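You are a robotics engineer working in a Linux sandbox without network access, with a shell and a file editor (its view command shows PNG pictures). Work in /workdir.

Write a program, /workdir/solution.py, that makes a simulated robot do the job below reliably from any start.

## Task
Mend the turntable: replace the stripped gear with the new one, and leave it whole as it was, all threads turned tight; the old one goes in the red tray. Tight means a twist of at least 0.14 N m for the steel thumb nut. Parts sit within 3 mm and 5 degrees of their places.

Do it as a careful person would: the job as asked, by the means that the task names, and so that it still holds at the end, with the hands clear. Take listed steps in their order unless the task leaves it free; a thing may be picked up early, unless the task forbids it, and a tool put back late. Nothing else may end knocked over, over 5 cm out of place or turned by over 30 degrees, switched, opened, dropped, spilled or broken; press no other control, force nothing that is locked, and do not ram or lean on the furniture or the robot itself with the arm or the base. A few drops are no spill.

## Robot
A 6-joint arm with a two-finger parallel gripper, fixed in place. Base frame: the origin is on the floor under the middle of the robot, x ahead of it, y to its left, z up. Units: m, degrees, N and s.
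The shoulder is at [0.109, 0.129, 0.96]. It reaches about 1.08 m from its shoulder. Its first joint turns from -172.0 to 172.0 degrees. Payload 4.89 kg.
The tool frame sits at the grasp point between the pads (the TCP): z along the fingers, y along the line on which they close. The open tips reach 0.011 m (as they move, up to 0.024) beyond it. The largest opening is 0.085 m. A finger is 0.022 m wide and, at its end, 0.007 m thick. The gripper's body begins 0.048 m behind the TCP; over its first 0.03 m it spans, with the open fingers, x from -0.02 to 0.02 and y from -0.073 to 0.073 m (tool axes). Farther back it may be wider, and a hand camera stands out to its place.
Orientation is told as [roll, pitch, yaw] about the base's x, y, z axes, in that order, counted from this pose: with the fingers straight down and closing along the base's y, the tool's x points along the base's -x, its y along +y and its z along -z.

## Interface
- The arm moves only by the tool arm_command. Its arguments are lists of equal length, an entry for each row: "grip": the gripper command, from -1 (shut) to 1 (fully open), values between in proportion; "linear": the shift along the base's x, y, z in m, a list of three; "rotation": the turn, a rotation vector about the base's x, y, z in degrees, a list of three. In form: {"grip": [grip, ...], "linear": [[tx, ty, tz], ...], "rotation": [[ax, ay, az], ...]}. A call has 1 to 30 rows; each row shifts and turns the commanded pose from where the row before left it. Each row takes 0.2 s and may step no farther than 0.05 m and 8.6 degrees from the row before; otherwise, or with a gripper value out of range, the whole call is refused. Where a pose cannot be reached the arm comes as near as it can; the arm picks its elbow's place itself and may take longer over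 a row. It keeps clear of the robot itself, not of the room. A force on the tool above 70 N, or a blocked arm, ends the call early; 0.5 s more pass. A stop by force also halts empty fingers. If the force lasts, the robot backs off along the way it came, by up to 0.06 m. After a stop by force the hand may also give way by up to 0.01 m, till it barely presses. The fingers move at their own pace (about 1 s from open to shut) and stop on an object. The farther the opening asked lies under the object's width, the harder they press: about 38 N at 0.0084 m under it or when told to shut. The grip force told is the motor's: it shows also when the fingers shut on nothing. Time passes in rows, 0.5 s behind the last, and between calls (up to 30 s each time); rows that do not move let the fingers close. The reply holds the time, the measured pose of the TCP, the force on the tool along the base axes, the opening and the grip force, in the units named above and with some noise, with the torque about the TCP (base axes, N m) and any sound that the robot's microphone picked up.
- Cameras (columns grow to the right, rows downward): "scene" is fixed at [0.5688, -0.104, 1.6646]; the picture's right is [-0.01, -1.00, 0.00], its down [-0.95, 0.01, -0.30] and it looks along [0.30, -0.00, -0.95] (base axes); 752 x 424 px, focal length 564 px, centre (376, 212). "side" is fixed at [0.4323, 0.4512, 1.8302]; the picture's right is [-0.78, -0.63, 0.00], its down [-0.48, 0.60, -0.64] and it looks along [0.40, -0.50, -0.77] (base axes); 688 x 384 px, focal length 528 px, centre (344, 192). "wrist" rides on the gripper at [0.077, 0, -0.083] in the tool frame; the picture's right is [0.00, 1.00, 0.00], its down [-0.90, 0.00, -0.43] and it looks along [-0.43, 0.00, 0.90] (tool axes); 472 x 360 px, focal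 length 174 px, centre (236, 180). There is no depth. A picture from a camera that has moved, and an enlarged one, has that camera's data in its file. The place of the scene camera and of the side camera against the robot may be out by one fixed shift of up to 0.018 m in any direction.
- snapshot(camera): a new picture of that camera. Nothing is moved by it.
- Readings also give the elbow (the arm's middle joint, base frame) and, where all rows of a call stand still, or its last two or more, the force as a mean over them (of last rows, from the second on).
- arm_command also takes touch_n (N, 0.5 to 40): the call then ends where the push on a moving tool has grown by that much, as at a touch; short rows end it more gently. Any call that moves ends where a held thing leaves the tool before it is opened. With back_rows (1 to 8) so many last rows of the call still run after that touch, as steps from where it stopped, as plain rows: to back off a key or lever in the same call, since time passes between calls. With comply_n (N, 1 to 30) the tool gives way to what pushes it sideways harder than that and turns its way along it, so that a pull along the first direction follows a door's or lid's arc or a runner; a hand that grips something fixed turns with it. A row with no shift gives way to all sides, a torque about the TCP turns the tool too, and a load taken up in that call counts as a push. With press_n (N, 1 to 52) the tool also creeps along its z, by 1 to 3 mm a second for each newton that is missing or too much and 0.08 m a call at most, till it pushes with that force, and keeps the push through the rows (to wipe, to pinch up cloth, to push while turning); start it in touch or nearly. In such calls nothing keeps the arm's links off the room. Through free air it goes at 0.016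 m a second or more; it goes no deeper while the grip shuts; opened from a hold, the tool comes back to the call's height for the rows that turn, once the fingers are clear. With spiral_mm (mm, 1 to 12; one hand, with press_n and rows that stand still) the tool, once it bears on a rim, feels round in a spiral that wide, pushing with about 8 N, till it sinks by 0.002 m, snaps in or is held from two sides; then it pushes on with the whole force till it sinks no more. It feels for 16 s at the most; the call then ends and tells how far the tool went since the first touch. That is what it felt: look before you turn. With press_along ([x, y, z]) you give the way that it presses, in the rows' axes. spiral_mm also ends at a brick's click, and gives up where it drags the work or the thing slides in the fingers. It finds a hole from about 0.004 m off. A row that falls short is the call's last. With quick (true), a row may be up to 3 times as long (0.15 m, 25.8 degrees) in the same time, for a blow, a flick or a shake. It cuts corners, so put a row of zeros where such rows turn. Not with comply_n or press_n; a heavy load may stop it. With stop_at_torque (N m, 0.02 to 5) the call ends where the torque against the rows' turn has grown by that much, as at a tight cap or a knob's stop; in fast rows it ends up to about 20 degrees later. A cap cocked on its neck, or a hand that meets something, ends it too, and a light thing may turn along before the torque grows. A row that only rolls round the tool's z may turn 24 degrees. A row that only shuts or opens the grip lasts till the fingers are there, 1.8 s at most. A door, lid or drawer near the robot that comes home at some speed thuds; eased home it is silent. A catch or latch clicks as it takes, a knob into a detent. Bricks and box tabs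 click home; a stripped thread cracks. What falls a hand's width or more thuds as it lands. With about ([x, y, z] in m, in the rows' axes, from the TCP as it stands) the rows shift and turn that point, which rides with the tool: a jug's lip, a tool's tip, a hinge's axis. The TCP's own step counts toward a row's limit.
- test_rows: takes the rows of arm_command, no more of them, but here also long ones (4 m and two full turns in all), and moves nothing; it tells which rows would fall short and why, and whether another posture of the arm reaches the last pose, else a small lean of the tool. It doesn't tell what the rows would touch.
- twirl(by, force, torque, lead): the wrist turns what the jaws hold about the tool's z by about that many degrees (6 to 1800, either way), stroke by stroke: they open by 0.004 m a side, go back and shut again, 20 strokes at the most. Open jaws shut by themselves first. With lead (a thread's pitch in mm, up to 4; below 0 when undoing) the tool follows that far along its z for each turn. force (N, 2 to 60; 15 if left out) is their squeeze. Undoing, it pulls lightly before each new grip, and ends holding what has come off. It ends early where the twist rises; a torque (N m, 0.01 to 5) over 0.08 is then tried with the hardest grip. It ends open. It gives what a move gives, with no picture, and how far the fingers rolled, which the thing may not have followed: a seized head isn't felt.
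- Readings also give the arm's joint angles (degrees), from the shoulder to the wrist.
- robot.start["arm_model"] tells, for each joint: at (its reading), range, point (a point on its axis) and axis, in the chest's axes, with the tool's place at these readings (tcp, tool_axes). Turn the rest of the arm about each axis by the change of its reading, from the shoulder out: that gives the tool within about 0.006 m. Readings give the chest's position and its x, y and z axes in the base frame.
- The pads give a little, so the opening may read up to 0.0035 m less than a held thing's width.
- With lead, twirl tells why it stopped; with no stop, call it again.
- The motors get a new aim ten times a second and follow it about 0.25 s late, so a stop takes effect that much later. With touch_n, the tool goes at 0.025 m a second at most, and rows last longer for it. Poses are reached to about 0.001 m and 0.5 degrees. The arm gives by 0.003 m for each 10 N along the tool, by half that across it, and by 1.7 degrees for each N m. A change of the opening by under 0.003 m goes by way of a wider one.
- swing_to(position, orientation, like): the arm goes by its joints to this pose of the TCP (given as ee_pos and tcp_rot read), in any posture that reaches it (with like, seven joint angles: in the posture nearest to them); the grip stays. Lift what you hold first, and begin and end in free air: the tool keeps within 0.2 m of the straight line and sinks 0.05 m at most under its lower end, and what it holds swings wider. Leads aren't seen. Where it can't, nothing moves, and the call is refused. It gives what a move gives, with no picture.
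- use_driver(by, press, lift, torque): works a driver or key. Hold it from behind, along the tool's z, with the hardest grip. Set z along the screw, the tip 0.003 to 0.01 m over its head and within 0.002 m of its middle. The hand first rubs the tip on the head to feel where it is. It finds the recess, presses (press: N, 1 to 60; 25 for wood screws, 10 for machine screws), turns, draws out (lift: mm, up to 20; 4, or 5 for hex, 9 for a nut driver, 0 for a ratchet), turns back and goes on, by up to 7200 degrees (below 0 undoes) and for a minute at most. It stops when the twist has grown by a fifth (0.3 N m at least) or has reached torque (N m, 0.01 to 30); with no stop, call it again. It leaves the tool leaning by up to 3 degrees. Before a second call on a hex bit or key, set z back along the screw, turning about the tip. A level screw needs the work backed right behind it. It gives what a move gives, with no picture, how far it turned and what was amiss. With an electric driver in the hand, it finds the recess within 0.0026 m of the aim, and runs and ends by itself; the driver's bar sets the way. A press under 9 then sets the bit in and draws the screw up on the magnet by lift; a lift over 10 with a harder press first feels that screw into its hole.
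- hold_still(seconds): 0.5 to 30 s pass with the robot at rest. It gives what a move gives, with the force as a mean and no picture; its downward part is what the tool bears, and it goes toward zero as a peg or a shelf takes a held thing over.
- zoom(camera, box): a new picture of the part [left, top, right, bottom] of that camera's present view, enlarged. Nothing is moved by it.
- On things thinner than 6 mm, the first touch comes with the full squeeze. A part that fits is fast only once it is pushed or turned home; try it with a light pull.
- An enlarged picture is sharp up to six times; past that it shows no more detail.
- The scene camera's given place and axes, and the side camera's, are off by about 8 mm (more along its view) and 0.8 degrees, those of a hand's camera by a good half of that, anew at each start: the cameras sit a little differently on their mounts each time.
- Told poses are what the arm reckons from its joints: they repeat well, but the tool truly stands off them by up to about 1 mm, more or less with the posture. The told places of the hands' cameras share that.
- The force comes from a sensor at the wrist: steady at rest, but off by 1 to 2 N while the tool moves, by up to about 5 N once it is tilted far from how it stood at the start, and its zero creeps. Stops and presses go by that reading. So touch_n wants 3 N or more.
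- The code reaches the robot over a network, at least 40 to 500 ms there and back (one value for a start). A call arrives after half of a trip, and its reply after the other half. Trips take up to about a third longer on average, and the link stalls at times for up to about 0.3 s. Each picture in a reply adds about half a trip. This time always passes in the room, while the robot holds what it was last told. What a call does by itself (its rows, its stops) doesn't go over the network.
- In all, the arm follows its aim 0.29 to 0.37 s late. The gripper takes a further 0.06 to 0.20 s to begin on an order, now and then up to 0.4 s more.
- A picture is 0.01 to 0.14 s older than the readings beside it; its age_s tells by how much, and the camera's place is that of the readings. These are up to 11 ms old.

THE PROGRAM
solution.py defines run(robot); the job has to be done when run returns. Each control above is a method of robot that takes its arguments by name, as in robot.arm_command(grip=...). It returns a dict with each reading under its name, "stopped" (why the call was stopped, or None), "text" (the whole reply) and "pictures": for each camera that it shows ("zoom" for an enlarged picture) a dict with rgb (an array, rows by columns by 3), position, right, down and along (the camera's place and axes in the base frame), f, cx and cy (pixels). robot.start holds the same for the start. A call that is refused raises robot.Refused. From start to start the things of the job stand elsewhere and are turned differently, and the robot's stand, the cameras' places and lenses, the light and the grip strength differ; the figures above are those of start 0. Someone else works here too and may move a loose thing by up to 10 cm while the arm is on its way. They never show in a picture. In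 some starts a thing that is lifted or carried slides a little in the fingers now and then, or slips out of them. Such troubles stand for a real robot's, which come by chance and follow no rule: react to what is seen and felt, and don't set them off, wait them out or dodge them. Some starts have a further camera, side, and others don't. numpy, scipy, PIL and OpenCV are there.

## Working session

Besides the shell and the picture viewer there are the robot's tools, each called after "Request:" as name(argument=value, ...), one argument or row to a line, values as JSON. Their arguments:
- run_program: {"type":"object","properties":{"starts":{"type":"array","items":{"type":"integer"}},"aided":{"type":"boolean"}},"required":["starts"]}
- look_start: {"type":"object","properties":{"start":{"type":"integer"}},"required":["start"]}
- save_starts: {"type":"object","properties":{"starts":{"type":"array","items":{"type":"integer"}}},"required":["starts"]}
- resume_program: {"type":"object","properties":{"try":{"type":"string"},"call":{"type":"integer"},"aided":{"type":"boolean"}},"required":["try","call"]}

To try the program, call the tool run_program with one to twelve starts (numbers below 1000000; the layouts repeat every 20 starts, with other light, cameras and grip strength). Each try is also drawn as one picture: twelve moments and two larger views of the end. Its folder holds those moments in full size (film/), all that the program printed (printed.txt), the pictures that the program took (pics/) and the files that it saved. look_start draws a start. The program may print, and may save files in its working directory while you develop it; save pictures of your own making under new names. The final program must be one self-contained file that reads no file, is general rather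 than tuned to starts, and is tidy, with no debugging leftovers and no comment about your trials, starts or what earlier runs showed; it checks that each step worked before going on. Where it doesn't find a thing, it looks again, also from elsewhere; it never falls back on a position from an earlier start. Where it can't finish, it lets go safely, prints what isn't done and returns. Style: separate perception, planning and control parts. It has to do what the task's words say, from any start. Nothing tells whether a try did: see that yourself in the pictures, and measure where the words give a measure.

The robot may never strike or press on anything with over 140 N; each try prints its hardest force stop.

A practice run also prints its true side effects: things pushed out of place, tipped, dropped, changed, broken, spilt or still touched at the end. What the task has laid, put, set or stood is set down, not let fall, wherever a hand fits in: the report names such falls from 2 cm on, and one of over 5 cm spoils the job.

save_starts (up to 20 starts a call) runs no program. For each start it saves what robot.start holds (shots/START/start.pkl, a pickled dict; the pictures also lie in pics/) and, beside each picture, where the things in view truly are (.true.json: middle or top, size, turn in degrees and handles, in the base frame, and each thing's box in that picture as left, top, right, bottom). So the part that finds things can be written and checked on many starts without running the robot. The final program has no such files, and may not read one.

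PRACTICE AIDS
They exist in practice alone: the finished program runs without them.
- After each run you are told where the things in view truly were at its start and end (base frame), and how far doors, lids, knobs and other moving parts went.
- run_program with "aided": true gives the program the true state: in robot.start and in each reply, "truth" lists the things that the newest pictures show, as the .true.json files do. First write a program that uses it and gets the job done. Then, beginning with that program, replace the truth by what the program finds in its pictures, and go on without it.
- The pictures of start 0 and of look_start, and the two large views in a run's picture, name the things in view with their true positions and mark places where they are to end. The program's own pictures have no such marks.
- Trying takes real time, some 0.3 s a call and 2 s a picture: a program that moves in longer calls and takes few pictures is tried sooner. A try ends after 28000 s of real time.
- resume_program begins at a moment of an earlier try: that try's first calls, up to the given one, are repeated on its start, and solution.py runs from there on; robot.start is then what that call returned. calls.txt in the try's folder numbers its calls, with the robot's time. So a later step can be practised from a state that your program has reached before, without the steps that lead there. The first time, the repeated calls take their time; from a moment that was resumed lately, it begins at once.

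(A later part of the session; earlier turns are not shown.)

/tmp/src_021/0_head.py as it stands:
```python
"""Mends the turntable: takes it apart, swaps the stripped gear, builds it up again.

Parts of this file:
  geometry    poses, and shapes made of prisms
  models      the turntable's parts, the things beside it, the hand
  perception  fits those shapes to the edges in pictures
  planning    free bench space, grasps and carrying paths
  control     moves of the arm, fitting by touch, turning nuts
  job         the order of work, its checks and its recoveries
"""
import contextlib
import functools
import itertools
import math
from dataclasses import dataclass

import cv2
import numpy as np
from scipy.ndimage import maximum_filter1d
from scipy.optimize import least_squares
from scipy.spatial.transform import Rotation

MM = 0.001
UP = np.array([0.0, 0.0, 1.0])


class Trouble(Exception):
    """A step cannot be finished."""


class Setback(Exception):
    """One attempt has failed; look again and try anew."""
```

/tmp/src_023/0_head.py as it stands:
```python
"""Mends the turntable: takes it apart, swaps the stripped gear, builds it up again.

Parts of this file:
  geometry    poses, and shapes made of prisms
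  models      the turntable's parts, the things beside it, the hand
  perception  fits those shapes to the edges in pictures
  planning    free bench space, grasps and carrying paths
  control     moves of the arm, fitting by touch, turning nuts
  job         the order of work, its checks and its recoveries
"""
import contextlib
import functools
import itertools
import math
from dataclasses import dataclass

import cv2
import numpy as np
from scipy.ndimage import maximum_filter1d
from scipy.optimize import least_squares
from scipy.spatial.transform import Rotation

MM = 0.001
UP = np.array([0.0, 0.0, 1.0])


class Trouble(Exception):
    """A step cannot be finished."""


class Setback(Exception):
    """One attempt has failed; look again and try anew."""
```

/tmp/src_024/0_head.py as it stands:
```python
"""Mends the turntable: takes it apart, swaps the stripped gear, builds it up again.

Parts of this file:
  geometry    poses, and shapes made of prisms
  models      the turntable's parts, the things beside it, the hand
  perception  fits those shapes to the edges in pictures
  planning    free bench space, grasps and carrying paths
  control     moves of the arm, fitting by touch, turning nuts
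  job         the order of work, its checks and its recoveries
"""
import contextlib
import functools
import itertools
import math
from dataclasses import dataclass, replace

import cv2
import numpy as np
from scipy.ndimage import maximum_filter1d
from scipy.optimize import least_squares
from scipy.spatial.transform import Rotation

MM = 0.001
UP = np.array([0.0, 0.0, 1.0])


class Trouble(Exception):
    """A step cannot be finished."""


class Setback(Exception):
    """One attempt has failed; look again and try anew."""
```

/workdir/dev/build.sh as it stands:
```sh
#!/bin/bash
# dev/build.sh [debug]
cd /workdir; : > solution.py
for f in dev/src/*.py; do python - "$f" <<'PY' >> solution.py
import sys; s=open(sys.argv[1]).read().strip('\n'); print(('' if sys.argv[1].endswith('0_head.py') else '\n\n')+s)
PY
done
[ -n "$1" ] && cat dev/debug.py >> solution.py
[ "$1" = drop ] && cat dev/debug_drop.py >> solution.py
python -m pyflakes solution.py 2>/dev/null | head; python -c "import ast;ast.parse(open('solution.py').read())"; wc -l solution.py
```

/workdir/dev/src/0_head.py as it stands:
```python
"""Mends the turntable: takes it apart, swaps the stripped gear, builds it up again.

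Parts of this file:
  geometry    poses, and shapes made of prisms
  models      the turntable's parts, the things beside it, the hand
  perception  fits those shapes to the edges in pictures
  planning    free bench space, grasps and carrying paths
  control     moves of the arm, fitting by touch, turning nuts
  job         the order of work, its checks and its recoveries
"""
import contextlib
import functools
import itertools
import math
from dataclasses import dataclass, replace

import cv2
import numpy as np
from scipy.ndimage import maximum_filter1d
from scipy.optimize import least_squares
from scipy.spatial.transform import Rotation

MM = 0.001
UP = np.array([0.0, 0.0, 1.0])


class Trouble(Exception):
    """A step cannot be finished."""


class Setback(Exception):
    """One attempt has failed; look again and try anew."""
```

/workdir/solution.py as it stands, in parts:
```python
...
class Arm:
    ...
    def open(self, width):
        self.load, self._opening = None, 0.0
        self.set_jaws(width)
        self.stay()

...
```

View /workdir/runs/024_start126/film.png

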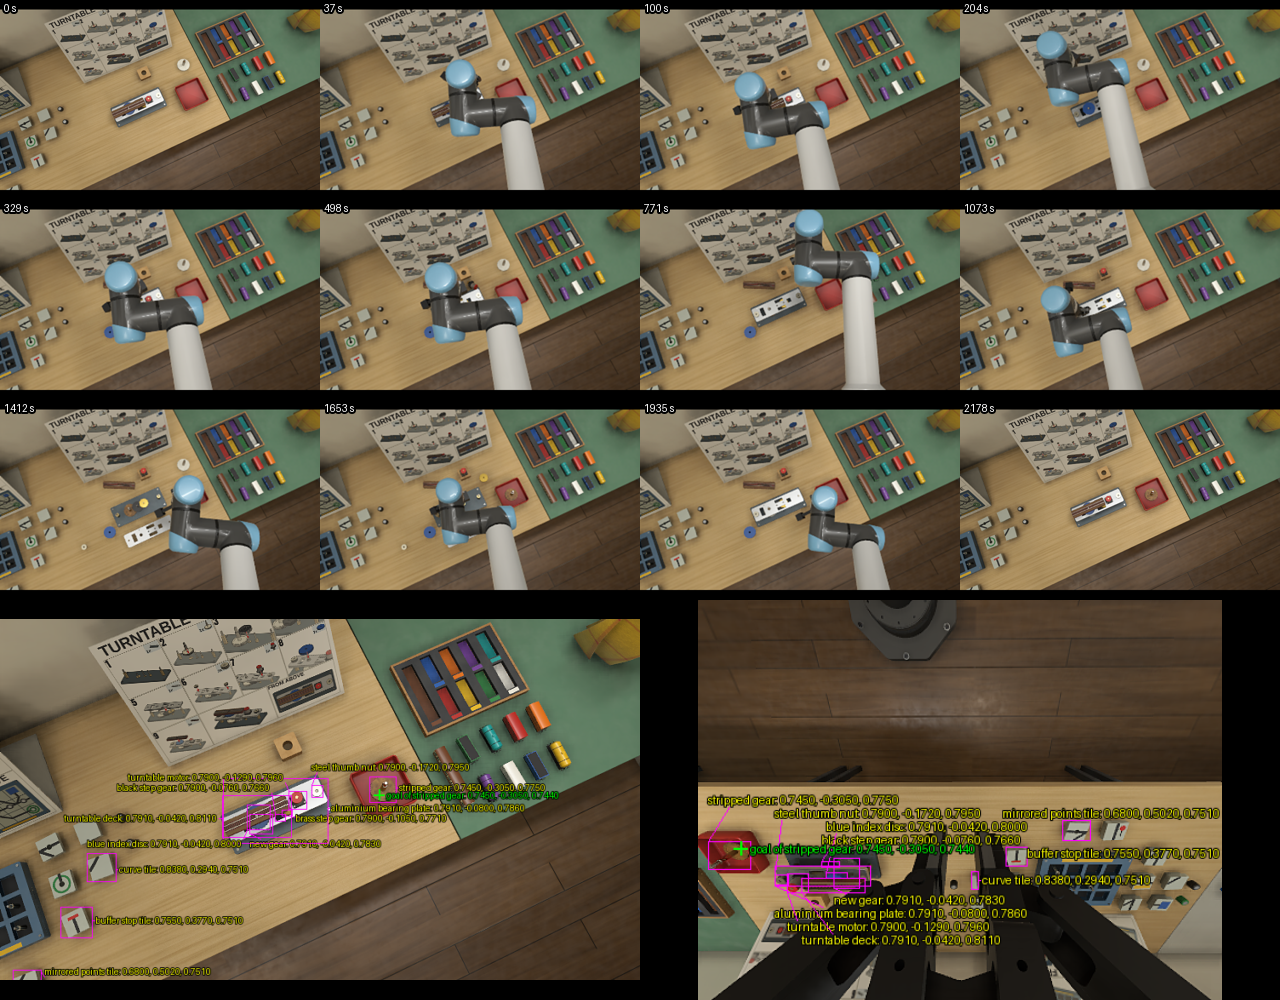

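```bash
cd /workdir; cat dev/src/1_geometry.py dev/src/3_perception.py
```

```text
# ---------------------------------------------------------------- geometry

def turn(axis, degrees):
    """The matrix of a turn about the axis 'x', 'y' or 'z'."""
    return Rotation.from_euler(axis, degrees, degrees=True).as_matrix()


def turn_between(start, end):
    """The rotation vector, in degrees, that takes one set of axes to another."""
    return Rotation.from_matrix(end @ start.T).as_rotvec(degrees=True)


def wrap(angle, period=360.0):
    return (angle + period / 2) % period - period / 2


def unit(vector):
    return vector / np.maximum(np.linalg.norm(vector, axis=-1, keepdims=True), 1e-12)


def bearing(vector):
    return math.degrees(math.atan2(vector[1], vector[0]))


def apart(a, b):
    """The distance of two points as seen from above."""
    return math.hypot(a[0] - b[0], a[1] - b[1])


def angle_of(axes):
    return math.degrees(Rotation.from_matrix(axes).magnitude())


def at_height(point, z):
    return np.array([point[0], point[1], z])


class Pose:
    """A place and three axes (the matrix's columns)."""

    def __init__(self, at, axes=np.eye(3)):
        self.at = np.asarray(at, float)
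        self.axes = np.asarray(axes, float)

    @staticmethod
    def upright(at, yaw):
        return Pose(at, turn('z', yaw))

    def __matmul__(self, other):
        return Pose(self.out(other.at), self.axes @ other.axes)

    def inverse(self):
        return Pose(-self.at @ self.axes, self.axes.T)

    def out(self, points):
        """Points of this frame, in the frame outside it."""
        return np.asarray(points) @ self.axes.T + self.at

    def into(self, points):
        """Points of the frame outside, in this frame."""
        return (np.asarray(points) - self.at) @ self.axes

    def shifted(self, shift):
        return Pose(self.at + shift, self.axes)

    def moved(self, shift, spin):
        """Shifted, and turned by a rotation vector in degrees."""
        return Pose(self.at + shift, Rotation.from_rotvec(spin, degrees=True).as_matrix() @ self.axes)

    @property
    def yaw(self):
        return bearing(self.axes[:, 1]) - 90.0

    @property
    def tilt(self):
        return math.degrees(math.acos(np.clip(self.axes[2, 2], -1, 1)))


def circle(diameter, x=0.0, y=0.0):
    """A polygon, in mm, whose sides touch the circle at their middles."""
    sides = 4 * int(np.clip(diameter / 5 + 2, 3, 10))
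    angles = (np.arange(sides) + 0.5) * 2 * np.pi / sides
    radius = diameter / 2 / math.cos(np.pi / sides)
    return np.column_stack([x + radius * np.cos(angles), y + radius * np.sin(angles)])


def box(length, width, x=0.0, y=0.0, corner=0.0):
    """A rectangle, in mm; its corners are cut as if rounded with that radius."""
    a, b, cut = length / 2, width / 2, 0.586 * corner
    quarter = np.array([(a, b - cut), (a - cut, b)] if corner else [(a, b)])
    half = np.vstack([quarter, quarter[::-1] * (-1, 1)])
    return np.vstack([half, -half]) + (x, y)


@dataclass(frozen=True, eq=False)
class Prism:
    """A convex outline between two heights, in mm.

    A mark (a hole, a screw head, a rail) is only seen as lines on the faces named by 'low' and 'high'.
    """
    outline: np.ndarray
    low: float
    high: float
    mark: bool = False

    def moved(self, x, z):
        low, high = (None if level is None else level + z for level in (self.low, self.high))
        return Prism(self.outline + (x, 0.0), low, high, self.mark)


def mark(outline, low, high):
    return Prism(outline, low, high, mark=True)


class Shape:
    """A rigid thing made of prisms: its edges, what it hides and the room it takes."""

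    CREASE, MARK, CONTOUR = range(3)

    def __init__(self, *prisms, spacing=3.0):
        self.prisms, self.hulls = prisms, []
        edges, planes = [], []
        for prism in prisms:
            sides = np.roll(prism.outline, -1, axis=0) - prism.outline
            outward = np.column_stack([unit(sides)[:, 1], -unit(sides)[:, 0], np.zeros(len(sides))])
            edges += self._rim_edges(prism, sides, outward, spacing)
            if not prism.mark:
                edges += self._upright_edges(prism, outward, spacing)
                walls = np.column_stack([outward, np.sum(outward[:, :2] * prism.outline, axis=1) * MM])
                planes.append(np.vstack([walls, (0, 0, 1, prism.high * MM), (0, 0, -1, -prism.low * MM)]))
                self.hulls.append(np.array([(x, y, z) for x, y in prism.outline for z in (prism.low, prism.high)]) * MM)
        points, steps, self.face_a, self.face_b, self.kind = (np.array(column) for column in zip(*edges))
        self.points, self.steps = points * MM, steps * MM
        self.planes = np.vstack(planes)
        self.first_planes = np.cumsum([0] + [len(group) for group in planes[:-1]])
        self.corners = np.vstack(self.hulls)
        self.middle = (self.corners.min(0) + self.corners.max(0)) / 2
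        self.size = np.ptp(self.corners, axis=0)
        self.radius = np.linalg.norm(self.corners - self.middle, axis=1).max()

    def _rim_edges(self, prism, sides, outward, spacing):
        edges = []
        for start, side, normal in zip(prism.outline, sides, outward):
            count = max(1, round(np.linalg.norm(side) / spacing))
            for share, (z, cap) in itertools.product((np.arange(count) + 0.5) / count,
                                                     ((prism.low, -UP), (prism.high, UP))):
                if z is not None:
                    edges.append((np.r_[start + share * side, z], np.r_[side / count, 0.0], cap, normal,
                                  self.MARK if prism.mark else self.CREASE))
        return edges

    def _upright_edges(self, prism, outward, spacing):
        count = max(1, round((prism.high - prism.low) / spacing))
        step = (prism.high - prism.low) / count
        return [(np.r_[corner, prism.low + (k + 0.5) * step], UP * step, before, after, self.CONTOUR)
                for corner, before, after in zip(prism.outline, np.roll(outward, 1, axis=0), outward)
                for k in range(count)]

    def seen_from(self, eye):
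        """The indices of the edge points that show from a point of the shape's frame."""
        rays = unit(eye - self.points)
        a, b = np.sum(rays * self.face_a, axis=1), np.sum(rays * self.face_b, axis=1)
        facing = np.choose(self.kind, [(a > 0) | (b > 0.1), a > 0.25, a * b < 0])
        facing = np.flatnonzero(facing)
        return facing[~self.hides(self.points[facing], eye)]

    def hides(self, points, eye):
        """Whether the shape lies between each point and the eye."""
        normals = self.planes[:, :3].T
        outside = points @ normals - self.planes[:, 3] + 0.3 * MM
        climb = (eye - points) @ normals
        crossing = -outside / np.where(np.abs(climb) < 1e-12, 1e-12, climb)
        inward = climb < -1e-12
        enter = np.maximum.reduceat(np.where(inward, crossing, 0.0), self.first_planes, axis=1)
        leave = np.minimum.reduceat(np.where(inward, 1.0, crossing), self.first_planes, axis=1)
        return np.any(np.maximum(enter, 0.0) < leave, axis=1)

    def gap_to(self, points):
        """About how far each point lies outside the shape; below zero inside."""
        outside = points @ self.planes[:, :3].T - self.planes[:, 3]
        return np.maximum.reduceat(outside, self.first_planes, axis=1).min(axis=1)

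    def lowest(self, pose):
        return pose.out(np.vstack([self.corners, self.points]))[:, 2].min()



# ---------------------------------------------------------------- perception

FAINT_CONTRAST = 0.08
DIRECTIONS = 8

# How far a fit may shift (m) along and turn (rad) about x, y and z.
ON_A_LEVEL = np.array([0.02, 0.02, 0.0, 0.0, 0.0, 0.2])
UPRIGHT = np.array([0.02, 0.02, 0.02, 0.0, 0.0, 0.2])
ANY_WAY = np.array([0.02, 0.02, 0.02, 0.2, 0.2, 0.2])
BETWEEN_PADS = np.array([0.005, 0.001, 0.02, 0.0, 0.2, 0.0])


class View:
    """A picture with its camera; 'screens' are the (shape, pose) pairs that may hide things in it."""

    def __init__(self, picture, camera=None, screens=()):
        self.rgb, self.f = picture['rgb'], picture['f']
        self.centre = np.array([picture['cx'], picture['cy']]) - 0.5
        self.camera = camera or told_camera(picture)
        self.screens = list(screens)
        self.heeded = np.ones(self.rgb.shape[:2], np.uint8)
        self._slopes, self._nearness = {}, {}

    def project(self, points):
        local = self.camera.into(points)
        return self.centre + self.f * local[..., :2] / np.maximum(local[..., 2:], 1e-3)

    def point_at(self, pixel, z):
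        """What a pixel shows, if it lies at that height."""
        ray = self.camera.axes @ np.r_[(pixel - self.centre) / self.f, 1.0]
        return self.camera.at + ray * (z - self.camera.at[2]) / min(ray[2], -0.05)

    def frames(self, pixels, border=2):
        return np.all((pixels > border) & (pixels < np.array(self.rgb.shape[1::-1]) - 1 - border), axis=-1)

    def pixel_size(self, point):
        return max(self.camera.into(point)[2], 0.02) / self.f

    def sigma(self, length, point):
        """A length at that point in pixels, in coarse steps so that results can be shared."""
        return 2 ** (round(2 * math.log2(max(length / self.pixel_size(point), 0.7))) / 2)

    def covered_by(self, screens):
        """The mask of the pixels that show any of these shapes."""
        height, width = self.rgb.shape[:2]
        pixels = np.mgrid[1.5:width:4, 1.5:height:4].T
        rays = np.dstack([(pixels - self.centre) / self.f, np.ones(pixels.shape[:2])])
        far = self.camera.out(2.0 * rays.reshape(-1, 3))
        hidden = np.any([shape.hides(pose.into(far), pose.into(self.camera.at)) for shape, pose in screens], axis=0)
        mask = cv2.dilate(hidden.reshape(pixels.shape[:2]).astype(np.uint8), np.ones((3, 3)))
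        return cv2.resize(mask, (width, height), interpolation=cv2.INTER_NEAREST) > 0

    def overlook(self, known):
        """From now on the hand, and the edges that known things account for, are no evidence of anything else."""
        self.heeded[self.covered_by(self.screens)] = 0
        for shape, pose in known:
            radius = max(2, round(1.8 * MM / self.pixel_size(pose.at)))
            for pixel in self.trace(shape, pose, known)[1]:
                cv2.circle(self.heeded, np.rint(pixel).astype(int), radius, 0, -1)
        return self

    def slopes(self, sigma):
        """The structure tensor (xx, xy, yy) of the log colours, scaled to the contrast of a step."""
        if sigma not in self._slopes:
            shades = cv2.GaussianBlur(np.log(self.rgb.astype(np.float32) + 20), (0, 0), sigma)
            shades = 2 * shades - shades.mean(axis=2, keepdims=True)
            scale = math.sqrt(2 * np.pi * (sigma ** 2 + 0.8)) / 8
            x, y = (cv2.Sobel(shades, cv2.CV_32F, dx, 1 - dx, scale=scale) for dx in (1, 0))
            self._slopes[sigma] = np.dstack([(a * b).mean(axis=2) for a, b in ((x, x), (x, y), (y, y))])
        return self._slopes[sigma]

    def nearness(self, sigma, spread):
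        """For each direction and pixel: how much more like such an edge it is nearby than all around."""
        if (sigma, spread) not in self._nearness:
            disc = cv2.getStructuringElement(cv2.MORPH_ELLIPSE, (2 * int(spread / 2) + 1,) * 2)
            maps = []
            for angle in np.arange(DIRECTIONS) * np.pi / DIRECTIONS:
                _, quality = edge_quality(self.slopes(sigma), math.cos(angle), math.sin(angle))
                near = cv2.GaussianBlur(cv2.dilate(quality * self.heeded, disc), (0, 0), spread / 2)
                maps.append(near - cv2.blur(near, (int(12 * spread),) * 2))
            self._nearness[sigma, spread] = np.array(maps)
        return self._nearness[sigma, spread]

    def trace(self, shape, pose, screens):
        """The shape's edge points that show here: their places, their pixels, and normals in the picture."""
        chosen = shape.seen_from(pose.into(self.camera.at))
        chosen = chosen[self.frames(self.project(pose.out(shape.points[chosen])))]
        for screen, place in screens:
            chosen = chosen[~screen.hides(place.into(pose.out(shape.points[chosen])), place.into(self.camera.at))]
        points = pose.out(shape.points[chosen])
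        pixels = self.project(points)
        along = self.project(points + shape.steps[chosen] @ pose.axes.T) - pixels
        long_enough = np.linalg.norm(along, axis=1) * self.pixel_size(pose.at) > 0.35 * np.linalg.norm(
            shape.steps[chosen], axis=1)
        normals = unit(along)[:, ::-1] * (1, -1)
        return points[long_enough], pixels[long_enough], normals[long_enough]

    def match(self, thing, pose, screens, reach):
        """The edges in the picture that lie across from the thing's own, within reach."""
        points, pixels, normals = self.trace(thing.shape, pose, [*self.screens, *screens])
        middle = pose.out(thing.shape.middle)
        local = self.camera.into(points)
        sizes = local[:, 2:] / self.f
        across = np.column_stack([normals, -np.sum(normals * local[:, :2], axis=1) / local[:, 2]]) @ self.camera.axes.T
        count = math.ceil(reach / self.pixel_size(middle)) + 2
        offsets = np.arange(-count, count + 1)
        line = (pixels[:, None] + offsets[:, None] * normals[:, None]).astype(np.float32)
        slopes = self.slopes(self.sigma(thing.blur, middle))
        slopes = cv2.remap(slopes, line, None, cv2.INTER_LINEAR) if len(line) else np.zeros((0, len(offsets), 3))
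        strength, quality = edge_quality(slopes, normals[:, :1], normals[:, 1:])
        before, here, after = strength[:, :-2], strength[:, 1:-1], strength[:, 2:]
        peak = (here > before) & (here >= after)
        fine = np.where(peak, (after - before) / np.maximum(4 * here - 2 * before - 2 * after, 1e-12), 0.0)
        column, row = np.rint(pixels).astype(int).T
        return Matches(np.hstack([across, np.cross(points - middle, across)]),
                       (offsets[1:-1] + fine) * sizes, quality[:, 1:-1] * peak, sizes, self.heeded[row, column] > 0)


def told_camera(picture):
    return Pose(picture['position'], np.column_stack([picture[key] for key in ('right', 'down', 'along')]))


def edge_quality(slopes, x, y):
    """The contrast across the normal (x, y), and from 0 to 1 how surely an edge with that normal is there."""
    xx, xy, yy = slopes[..., 0], slopes[..., 1], slopes[..., 2]
    across = np.maximum(x * x * xx + 2 * x * y * xy + y * y * yy, 0)
    total = xx + yy + 1e-9
    return np.sqrt(across), (across / total) ** 3 * across / (across + FAINT_CONTRAST ** 2)


@dataclass
class Matches:
    """For each edge point: how it moves with the pose, and the offsets and qualities of edges near it."""
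    rates: np.ndarray
    offsets: np.ndarray
    qualities: np.ndarray
    pixel_sizes: np.ndarray
    heeded: np.ndarray

    def likeness(self, step, spread):
        spread = np.maximum(spread, 0.6 * self.pixel_sizes)
        miss = self.offsets - (self.rates @ step)[:, None]
        return self.qualities * np.exp(-0.5 * (miss / spread) ** 2)


@dataclass
class Sighting:
    pose: Pose
    share: float    # of the edges that should show, how many do
    count: int      # how many edge points should show, in a view

    @property
    def evidence(self):
        return (self.share - 0.25) * math.sqrt(self.count)


def best_of(sightings):
    return max(sightings, key=lambda sighting: sighting.evidence)


def distinct(thing, sightings):
    """The first of the sightings at each place."""
    middles = [sighting.pose.out(thing.shape.middle) for sighting in sightings]
    return [sighting for index, sighting in enumerate(sightings)
            if all(apart(middles[index], earlier) > 20 * MM for earlier in middles[:index])]


def surroundings(thing, pose, margin):
    """Points that span the thing and a margin round it."""
    return np.vstack([pose.out(thing.shape.corners) + shift for shift in grid(margin, margin)])


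def judge(thing, pose, views, screens=()):
    """How well the pictures bear out that the thing is at this pose."""
    matches = [view.match(thing, pose, screens, 2 * MM) for view in views]
    likeness = np.concatenate([match.likeness(np.zeros(6), 0.7 * MM).max(axis=1)[match.heeded] for match in matches])
    return Sighting(pose, likeness.sum() / (len(likeness) + 1), len(likeness) // len(views))


def fit(thing, pose, views, screens=(), slack=ANY_WAY, reach=4 * MM):
    """Draws the pose on to the edges within reach."""
    stiffness = np.diag(1 / np.maximum(slack, 1e-7) ** 2)
    if not thing.period:
        stiffness[3:, 3:] += 1e6 * np.outer(pose.axes[:, 2], pose.axes[:, 2])
    for spread in np.geomspace(reach / 2, 0.5 * MM, 5):
        matches = [view.match(thing, pose, screens, 3 * spread) for view in views]
        step = np.zeros(6)
        for _ in range(5):
            left, right = stiffness * (8 * spread) ** 2, np.zeros(6)
            for match in matches:
                pull = match.likeness(step, spread) * match.qualities
                pull /= pull.sum(axis=1, keepdims=True) + 0.15
                left = left + (match.rates.T * pull.sum(axis=1)) @ match.rates
                right = right + match.rates.T @ np.sum(pull * match.offsets, axis=1)
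            step = np.linalg.solve(left, right)
        middle = pose.out(thing.shape.middle) + step[:3]
        axes = Rotation.from_rotvec(step[3:]).as_matrix() @ pose.axes
        pose = Pose(middle - axes @ thing.shape.middle, axes)
    return judge(thing, pose, views, screens)


def grid(half_side, step, rises=(0.0,)):
    ticks = step * np.arange(-round(half_side / step), round(half_side / step) + 1)
    return np.array(list(itertools.product(ticks, ticks, rises)))


def slide(thing, guess, shifts, views, step):
    """Tries the guessed pose with each of the shifts: the best score, and its pose."""
    middle = guess.out(thing.shape.middle)
    score, weight = np.zeros(len(shifts)), 0
    for view in views:
        points, _, normals = view.trace(thing.shape, guess, ())
        every = max(1, round(len(points) / 60))
        points, normals = points[::every], normals[::every]
        maps = view.nearness(view.sigma(thing.blur, middle), view.sigma(step, middle))
        way = np.rint(np.arctan2(normals[:, 1], normals[:, 0]) / np.pi * DIRECTIONS).astype(int) % DIRECTIONS
        x, y, z = (view.camera.into(points).T.astype(np.float32)[:, None]
                   + (shifts @ view.camera.axes).T.astype(np.float32)[..., None])
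        column, row = ((view.f * side / np.maximum(z, MM) + float(centre) + 0.5).clip(0, size - 1).astype(np.int32)
                       for side, centre, size in zip((x, y), view.centre, maps.shape[:0:-1]))
        score += every * maps[way, row, column].sum(axis=1)
        weight += every * len(points)
    return score.max() / math.sqrt(weight + 20), guess.shifted(shifts[score.argmax()])


def attitudes(thing, tilts, step):
    """The ways that the thing can be turned with these tilts, about a step apart at its rim."""
    angle = math.degrees(1.5 * step / thing.shape.radius)
    for tilt in tilts:
        slope = math.sin(math.radians(tilt))
        if tilt % 180 == 0:
            leans, span, count = [turn('y', tilt)], thing.period, thing.period / angle
        elif thing.long:
            leans = [turn(axis, way * tilt) for axis in ('xy' if slope < 0.5 else 'x') for way in (1, -1)]
            span, count = thing.period, thing.period / angle
        else:
            leans = [turn('y', tilt) @ turn('z', spin) for spin in {0, thing.period / 2}]
            span, count = 360, 360 / angle * slope
        for yaw, lean in itertools.product(np.linspace(0, span, max(1, round(count)), endpoint=False), leans):
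            yield turn('z', yaw) @ lean


def search(thing, views, patches, tilts=(0,), screens=(), slack=ANY_WAY, step=3 * MM, tries=16):
    """The likeliest sightings of a thing, best first.

    Each patch is (middle on the bench, half its side, the heights over it at which the thing may rest).
    """
    proposals = []
    for middle, half_side, rises in patches:
        shifts = grid(half_side, step, rises)
        for axes in attitudes(thing, tilts, step):
            origin = Pose(np.zeros(3), axes)
            guess = Pose(middle - at_height(origin.out(thing.shape.middle), thing.shape.lowest(origin)), axes)
            proposals.append(slide(thing, guess, shifts, views, step))
    chosen, axis = [], 0 if thing.long else 2
    for _, pose in sorted(proposals, key=lambda proposal: -proposal[0]):
        near = [other for other in chosen
                if np.linalg.norm(other.out(thing.shape.middle) - pose.out(thing.shape.middle)) < 4 * step]
        alike = [other for other in near if other.axes[:, axis] @ pose.axes[:, axis] > 0.5]
        if len(near) < 8 and len(alike) < 3:
            chosen.append(pose)
        if len(chosen) == tries:
            break
    sightings = [fit(thing, pose, views, screens, slack, 3 * step) for pose in chosen]
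    return sorted(sightings, key=lambda sighting: -sighting.evidence)


def look_up(thing, pose, view, screens):
    """The best sighting of a thing near a pose, at that pose's height."""
    _, nearby = slide(thing, pose, grid(18 * MM, 2 * MM), [view], 2 * MM)
    return best_of(fit(thing, guess, [view], screens, ON_A_LEVEL) for guess in (pose, nearby))


def right_way_round(nut, pose, views, screens):
    """A nut's edges fit nearly as well with its ends swapped; only the collar under it tells which is true."""
    def collar_shows(option):
        sighting = judge(NUT_COLLAR, option, views, [*screens, (nut.shape, option)])
        return (sighting.share - 0.16) * sighting.count

    return max((pose, pose @ Pose(UP * sum(nut.band), turn('x', 180))), key=collar_shows)


def check_grip(part, grip, view):
    """A held part's pose in the tool frame: 'grip' itself unless it has slid; None if it does not show there."""
    _, lower = slide(part, grip, np.outer(np.arange(-4, 25, 1.5) * MM, UP), [view], 1.5 * MM)
    sighting = best_of(fit(part, guess, [view], slack=BETWEEN_PADS) for guess in (grip, lower))
    if sighting.share < 0.7 * part.least_share:
        return None
    before, after = grip.out(part.shape.corners), sighting.pose.out(part.shape.corners)
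    across_view = np.linalg.norm(np.cross(after - before, unit(before - view.camera.at)), axis=1)
    return sighting.pose if across_view.mean() > 1.8 * MM else grip


def red_spots(view):
    """The middles, in pixels, of the red blobs in a picture."""
    red, green, blue = np.log(cv2.GaussianBlur(view.rgb.astype(np.float32), (0, 0), 1.0) + 10).transpose(2, 0, 1)
    redness = red - green - np.abs(green - blue)
    _, _, stats, middles = cv2.connectedComponentsWithStats((redness > 0.35).astype(np.uint8))
    return middles[1:][stats[1:, cv2.CC_STAT_AREA] >= 8]


def spot_turntable(view):
    """Sightings of the whole turntable in one picture, best first; each red blob is tried as the motor's cap."""
    cap, proposals = MOTOR.seat.out(UP * MOTOR.shape.size[2]), []
    for pixel in red_spots(view):
        spot = view.point_at(pixel, BENCH_HEIGHT + cap[2])
        deeper = view.point_at(pixel, BENCH_HEIGHT + cap[2] - 1.0) - spot
        shifts = np.vstack([grid(12 * MM, 3 * MM) + depth * deeper for depth in np.linspace(-0.06, 0.06, 5)])
        guesses = [Pose.upright(spot - turn('z', yaw) @ cap, yaw) for yaw in range(0, 360, 5)]
        proposals.append(max((slide(TURNTABLE_OUTLINE, guess, shifts, [view], 3 * MM) for guess in guesses),
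                             key=lambda proposal: proposal[0]))
    best = sorted(proposals, key=lambda proposal: -proposal[0])[:5]
    return sorted((fit(TURNTABLE_OUTLINE, pose, [view], slack=ON_A_LEVEL, reach=6 * MM) for _, pose in best),
                  key=lambda sighting: -sighting.evidence)


def solve_mount(shots, mount, cap, known_height=None):
    """How the camera sits on the hand, from pictures of the motor's cap taken from all round.

    Each shot is (picture, tool pose). Gives the mount, the cap's middle and the remaining error.
    """
    def mount_of(values):
        return mount @ Pose(values[:3], Rotation.from_rotvec(values[3:6]).as_matrix())

    def errors(values, seen):
        views = [View(picture, tool @ mount_of(values)) for picture, tool, _ in seen]
        misses = [(view.project(values[6:]) - pixel) * view.pixel_size(cap) for view, (*_, pixel) in zip(views, seen)]
        height = 0.0 if known_height is None else values[8] - known_height
        return np.r_[np.ravel(misses) / (0.1 * MM), values[:3] / (5 * MM), values[3:6] / 0.008, height / (0.1 * MM)]

    values = np.r_[np.zeros(6), cap]
    for half_side in (22 * MM, 4 * MM):
        seen = []
        for picture, tool in shots:
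            view = View(picture, tool @ mount_of(values))
            _, guess = slide(MOTOR_CAP, Pose(values[6:]), grid(half_side, MM, (-8 * MM, 0, 8 * MM)), [view], MM)
            sighting = fit(MOTOR_CAP, guess, [view], slack=UPRIGHT, reach=2 * MM)
            if sighting.share > 0.5:
                seen.append((picture, tool, view.project(sighting.pose.at)))
        if len(seen) < 5:
            return mount, cap, math.inf
        values = least_squares(errors, values, args=(seen,), x_scale=MM, loss='soft_l1', f_scale=2).x
    return mount_of(values), values[6:], np.abs(errors(values, seen)[:-7]).max() * 0.1 * MM


def bare_bench(view, base):
    """The mask of the pixels that have the colour of the bench round the base."""
    shades = np.log(cv2.GaussianBlur(view.rgb.astype(np.float32), (0, 0), 1.0) + 10)
    colour = np.dstack([shades[..., 0] - shades[..., 1], shades[..., 1] - shades[..., 2], shades[..., 1]])
    ring = view.project(base.out(Shape(Prism(box(290, 170), 0, 1), spacing=10).points))
    column, row = np.rint(ring[view.frames(ring)]).astype(int).T
    hand_shows = view.covered_by(view.screens)
    usual = np.median(colour[row, column][~hand_shows[row, column]], axis=0)
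    return (np.linalg.norm((colour - usual) / (0.11, 0.15, 0.7), axis=2) < 1) & ~hand_shows
```

```bash
cd /workdir && dev/build.sh && python - <<'EOF'
import ast, re, collections
src=open('solution.py').read(); t=ast.parse(src)
names=set()
for n in ast.walk(t):
    if isinstance(n,(ast.FunctionDef,ast.ClassDef)): names.add(n.name)
    if isinstance(n,ast.Name) and isinstance(n.ctx,ast.Store): names.add(n.id)
    if isinstance(n,ast.Attribute) and isinstance(n.ctx,ast.Store): names.add(n.attr)
    if isinstance(n,ast.alias): names.add((n.asname or n.name).split('.')[0])
    if isinstance(n,ast.arg): names.add(n.arg)
c=collections.Counter(re.findall(r'[A-Za-z_]\w*',src))
print([n for n in names if c[n]<2])
for f in ast.walk(t):
    if isinstance(f,ast.FunctionDef):
        st={n.id for n in ast.walk(f) if isinstance(n,ast.Name) and isinstance(n.ctx,ast.Store)}|{a.arg for a in f.args.args}
        ld={n.id for n in ast.walk(f) if isinstance(n,ast.Name) and isinstance(n.ctx,ast.Load)}
        u=st-ld-{'_','self'}
        if u: print(f.name,u)
print([i for i,l in enumerate(src.split('\n')) if len(l)>120])
EOF
```

```text
2016 solution.py
['__matmul__', 'run']
[]
```

```bash
cd /workdir && grep -c DEBUG solution.py; md5sum solution.py; cp solution.py /tmp/solution_v1.py; cp solution.py dev/solution_v1.py
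```

```text
0
d40e45076f0763e165f52d54897e31a6  solution.py
```

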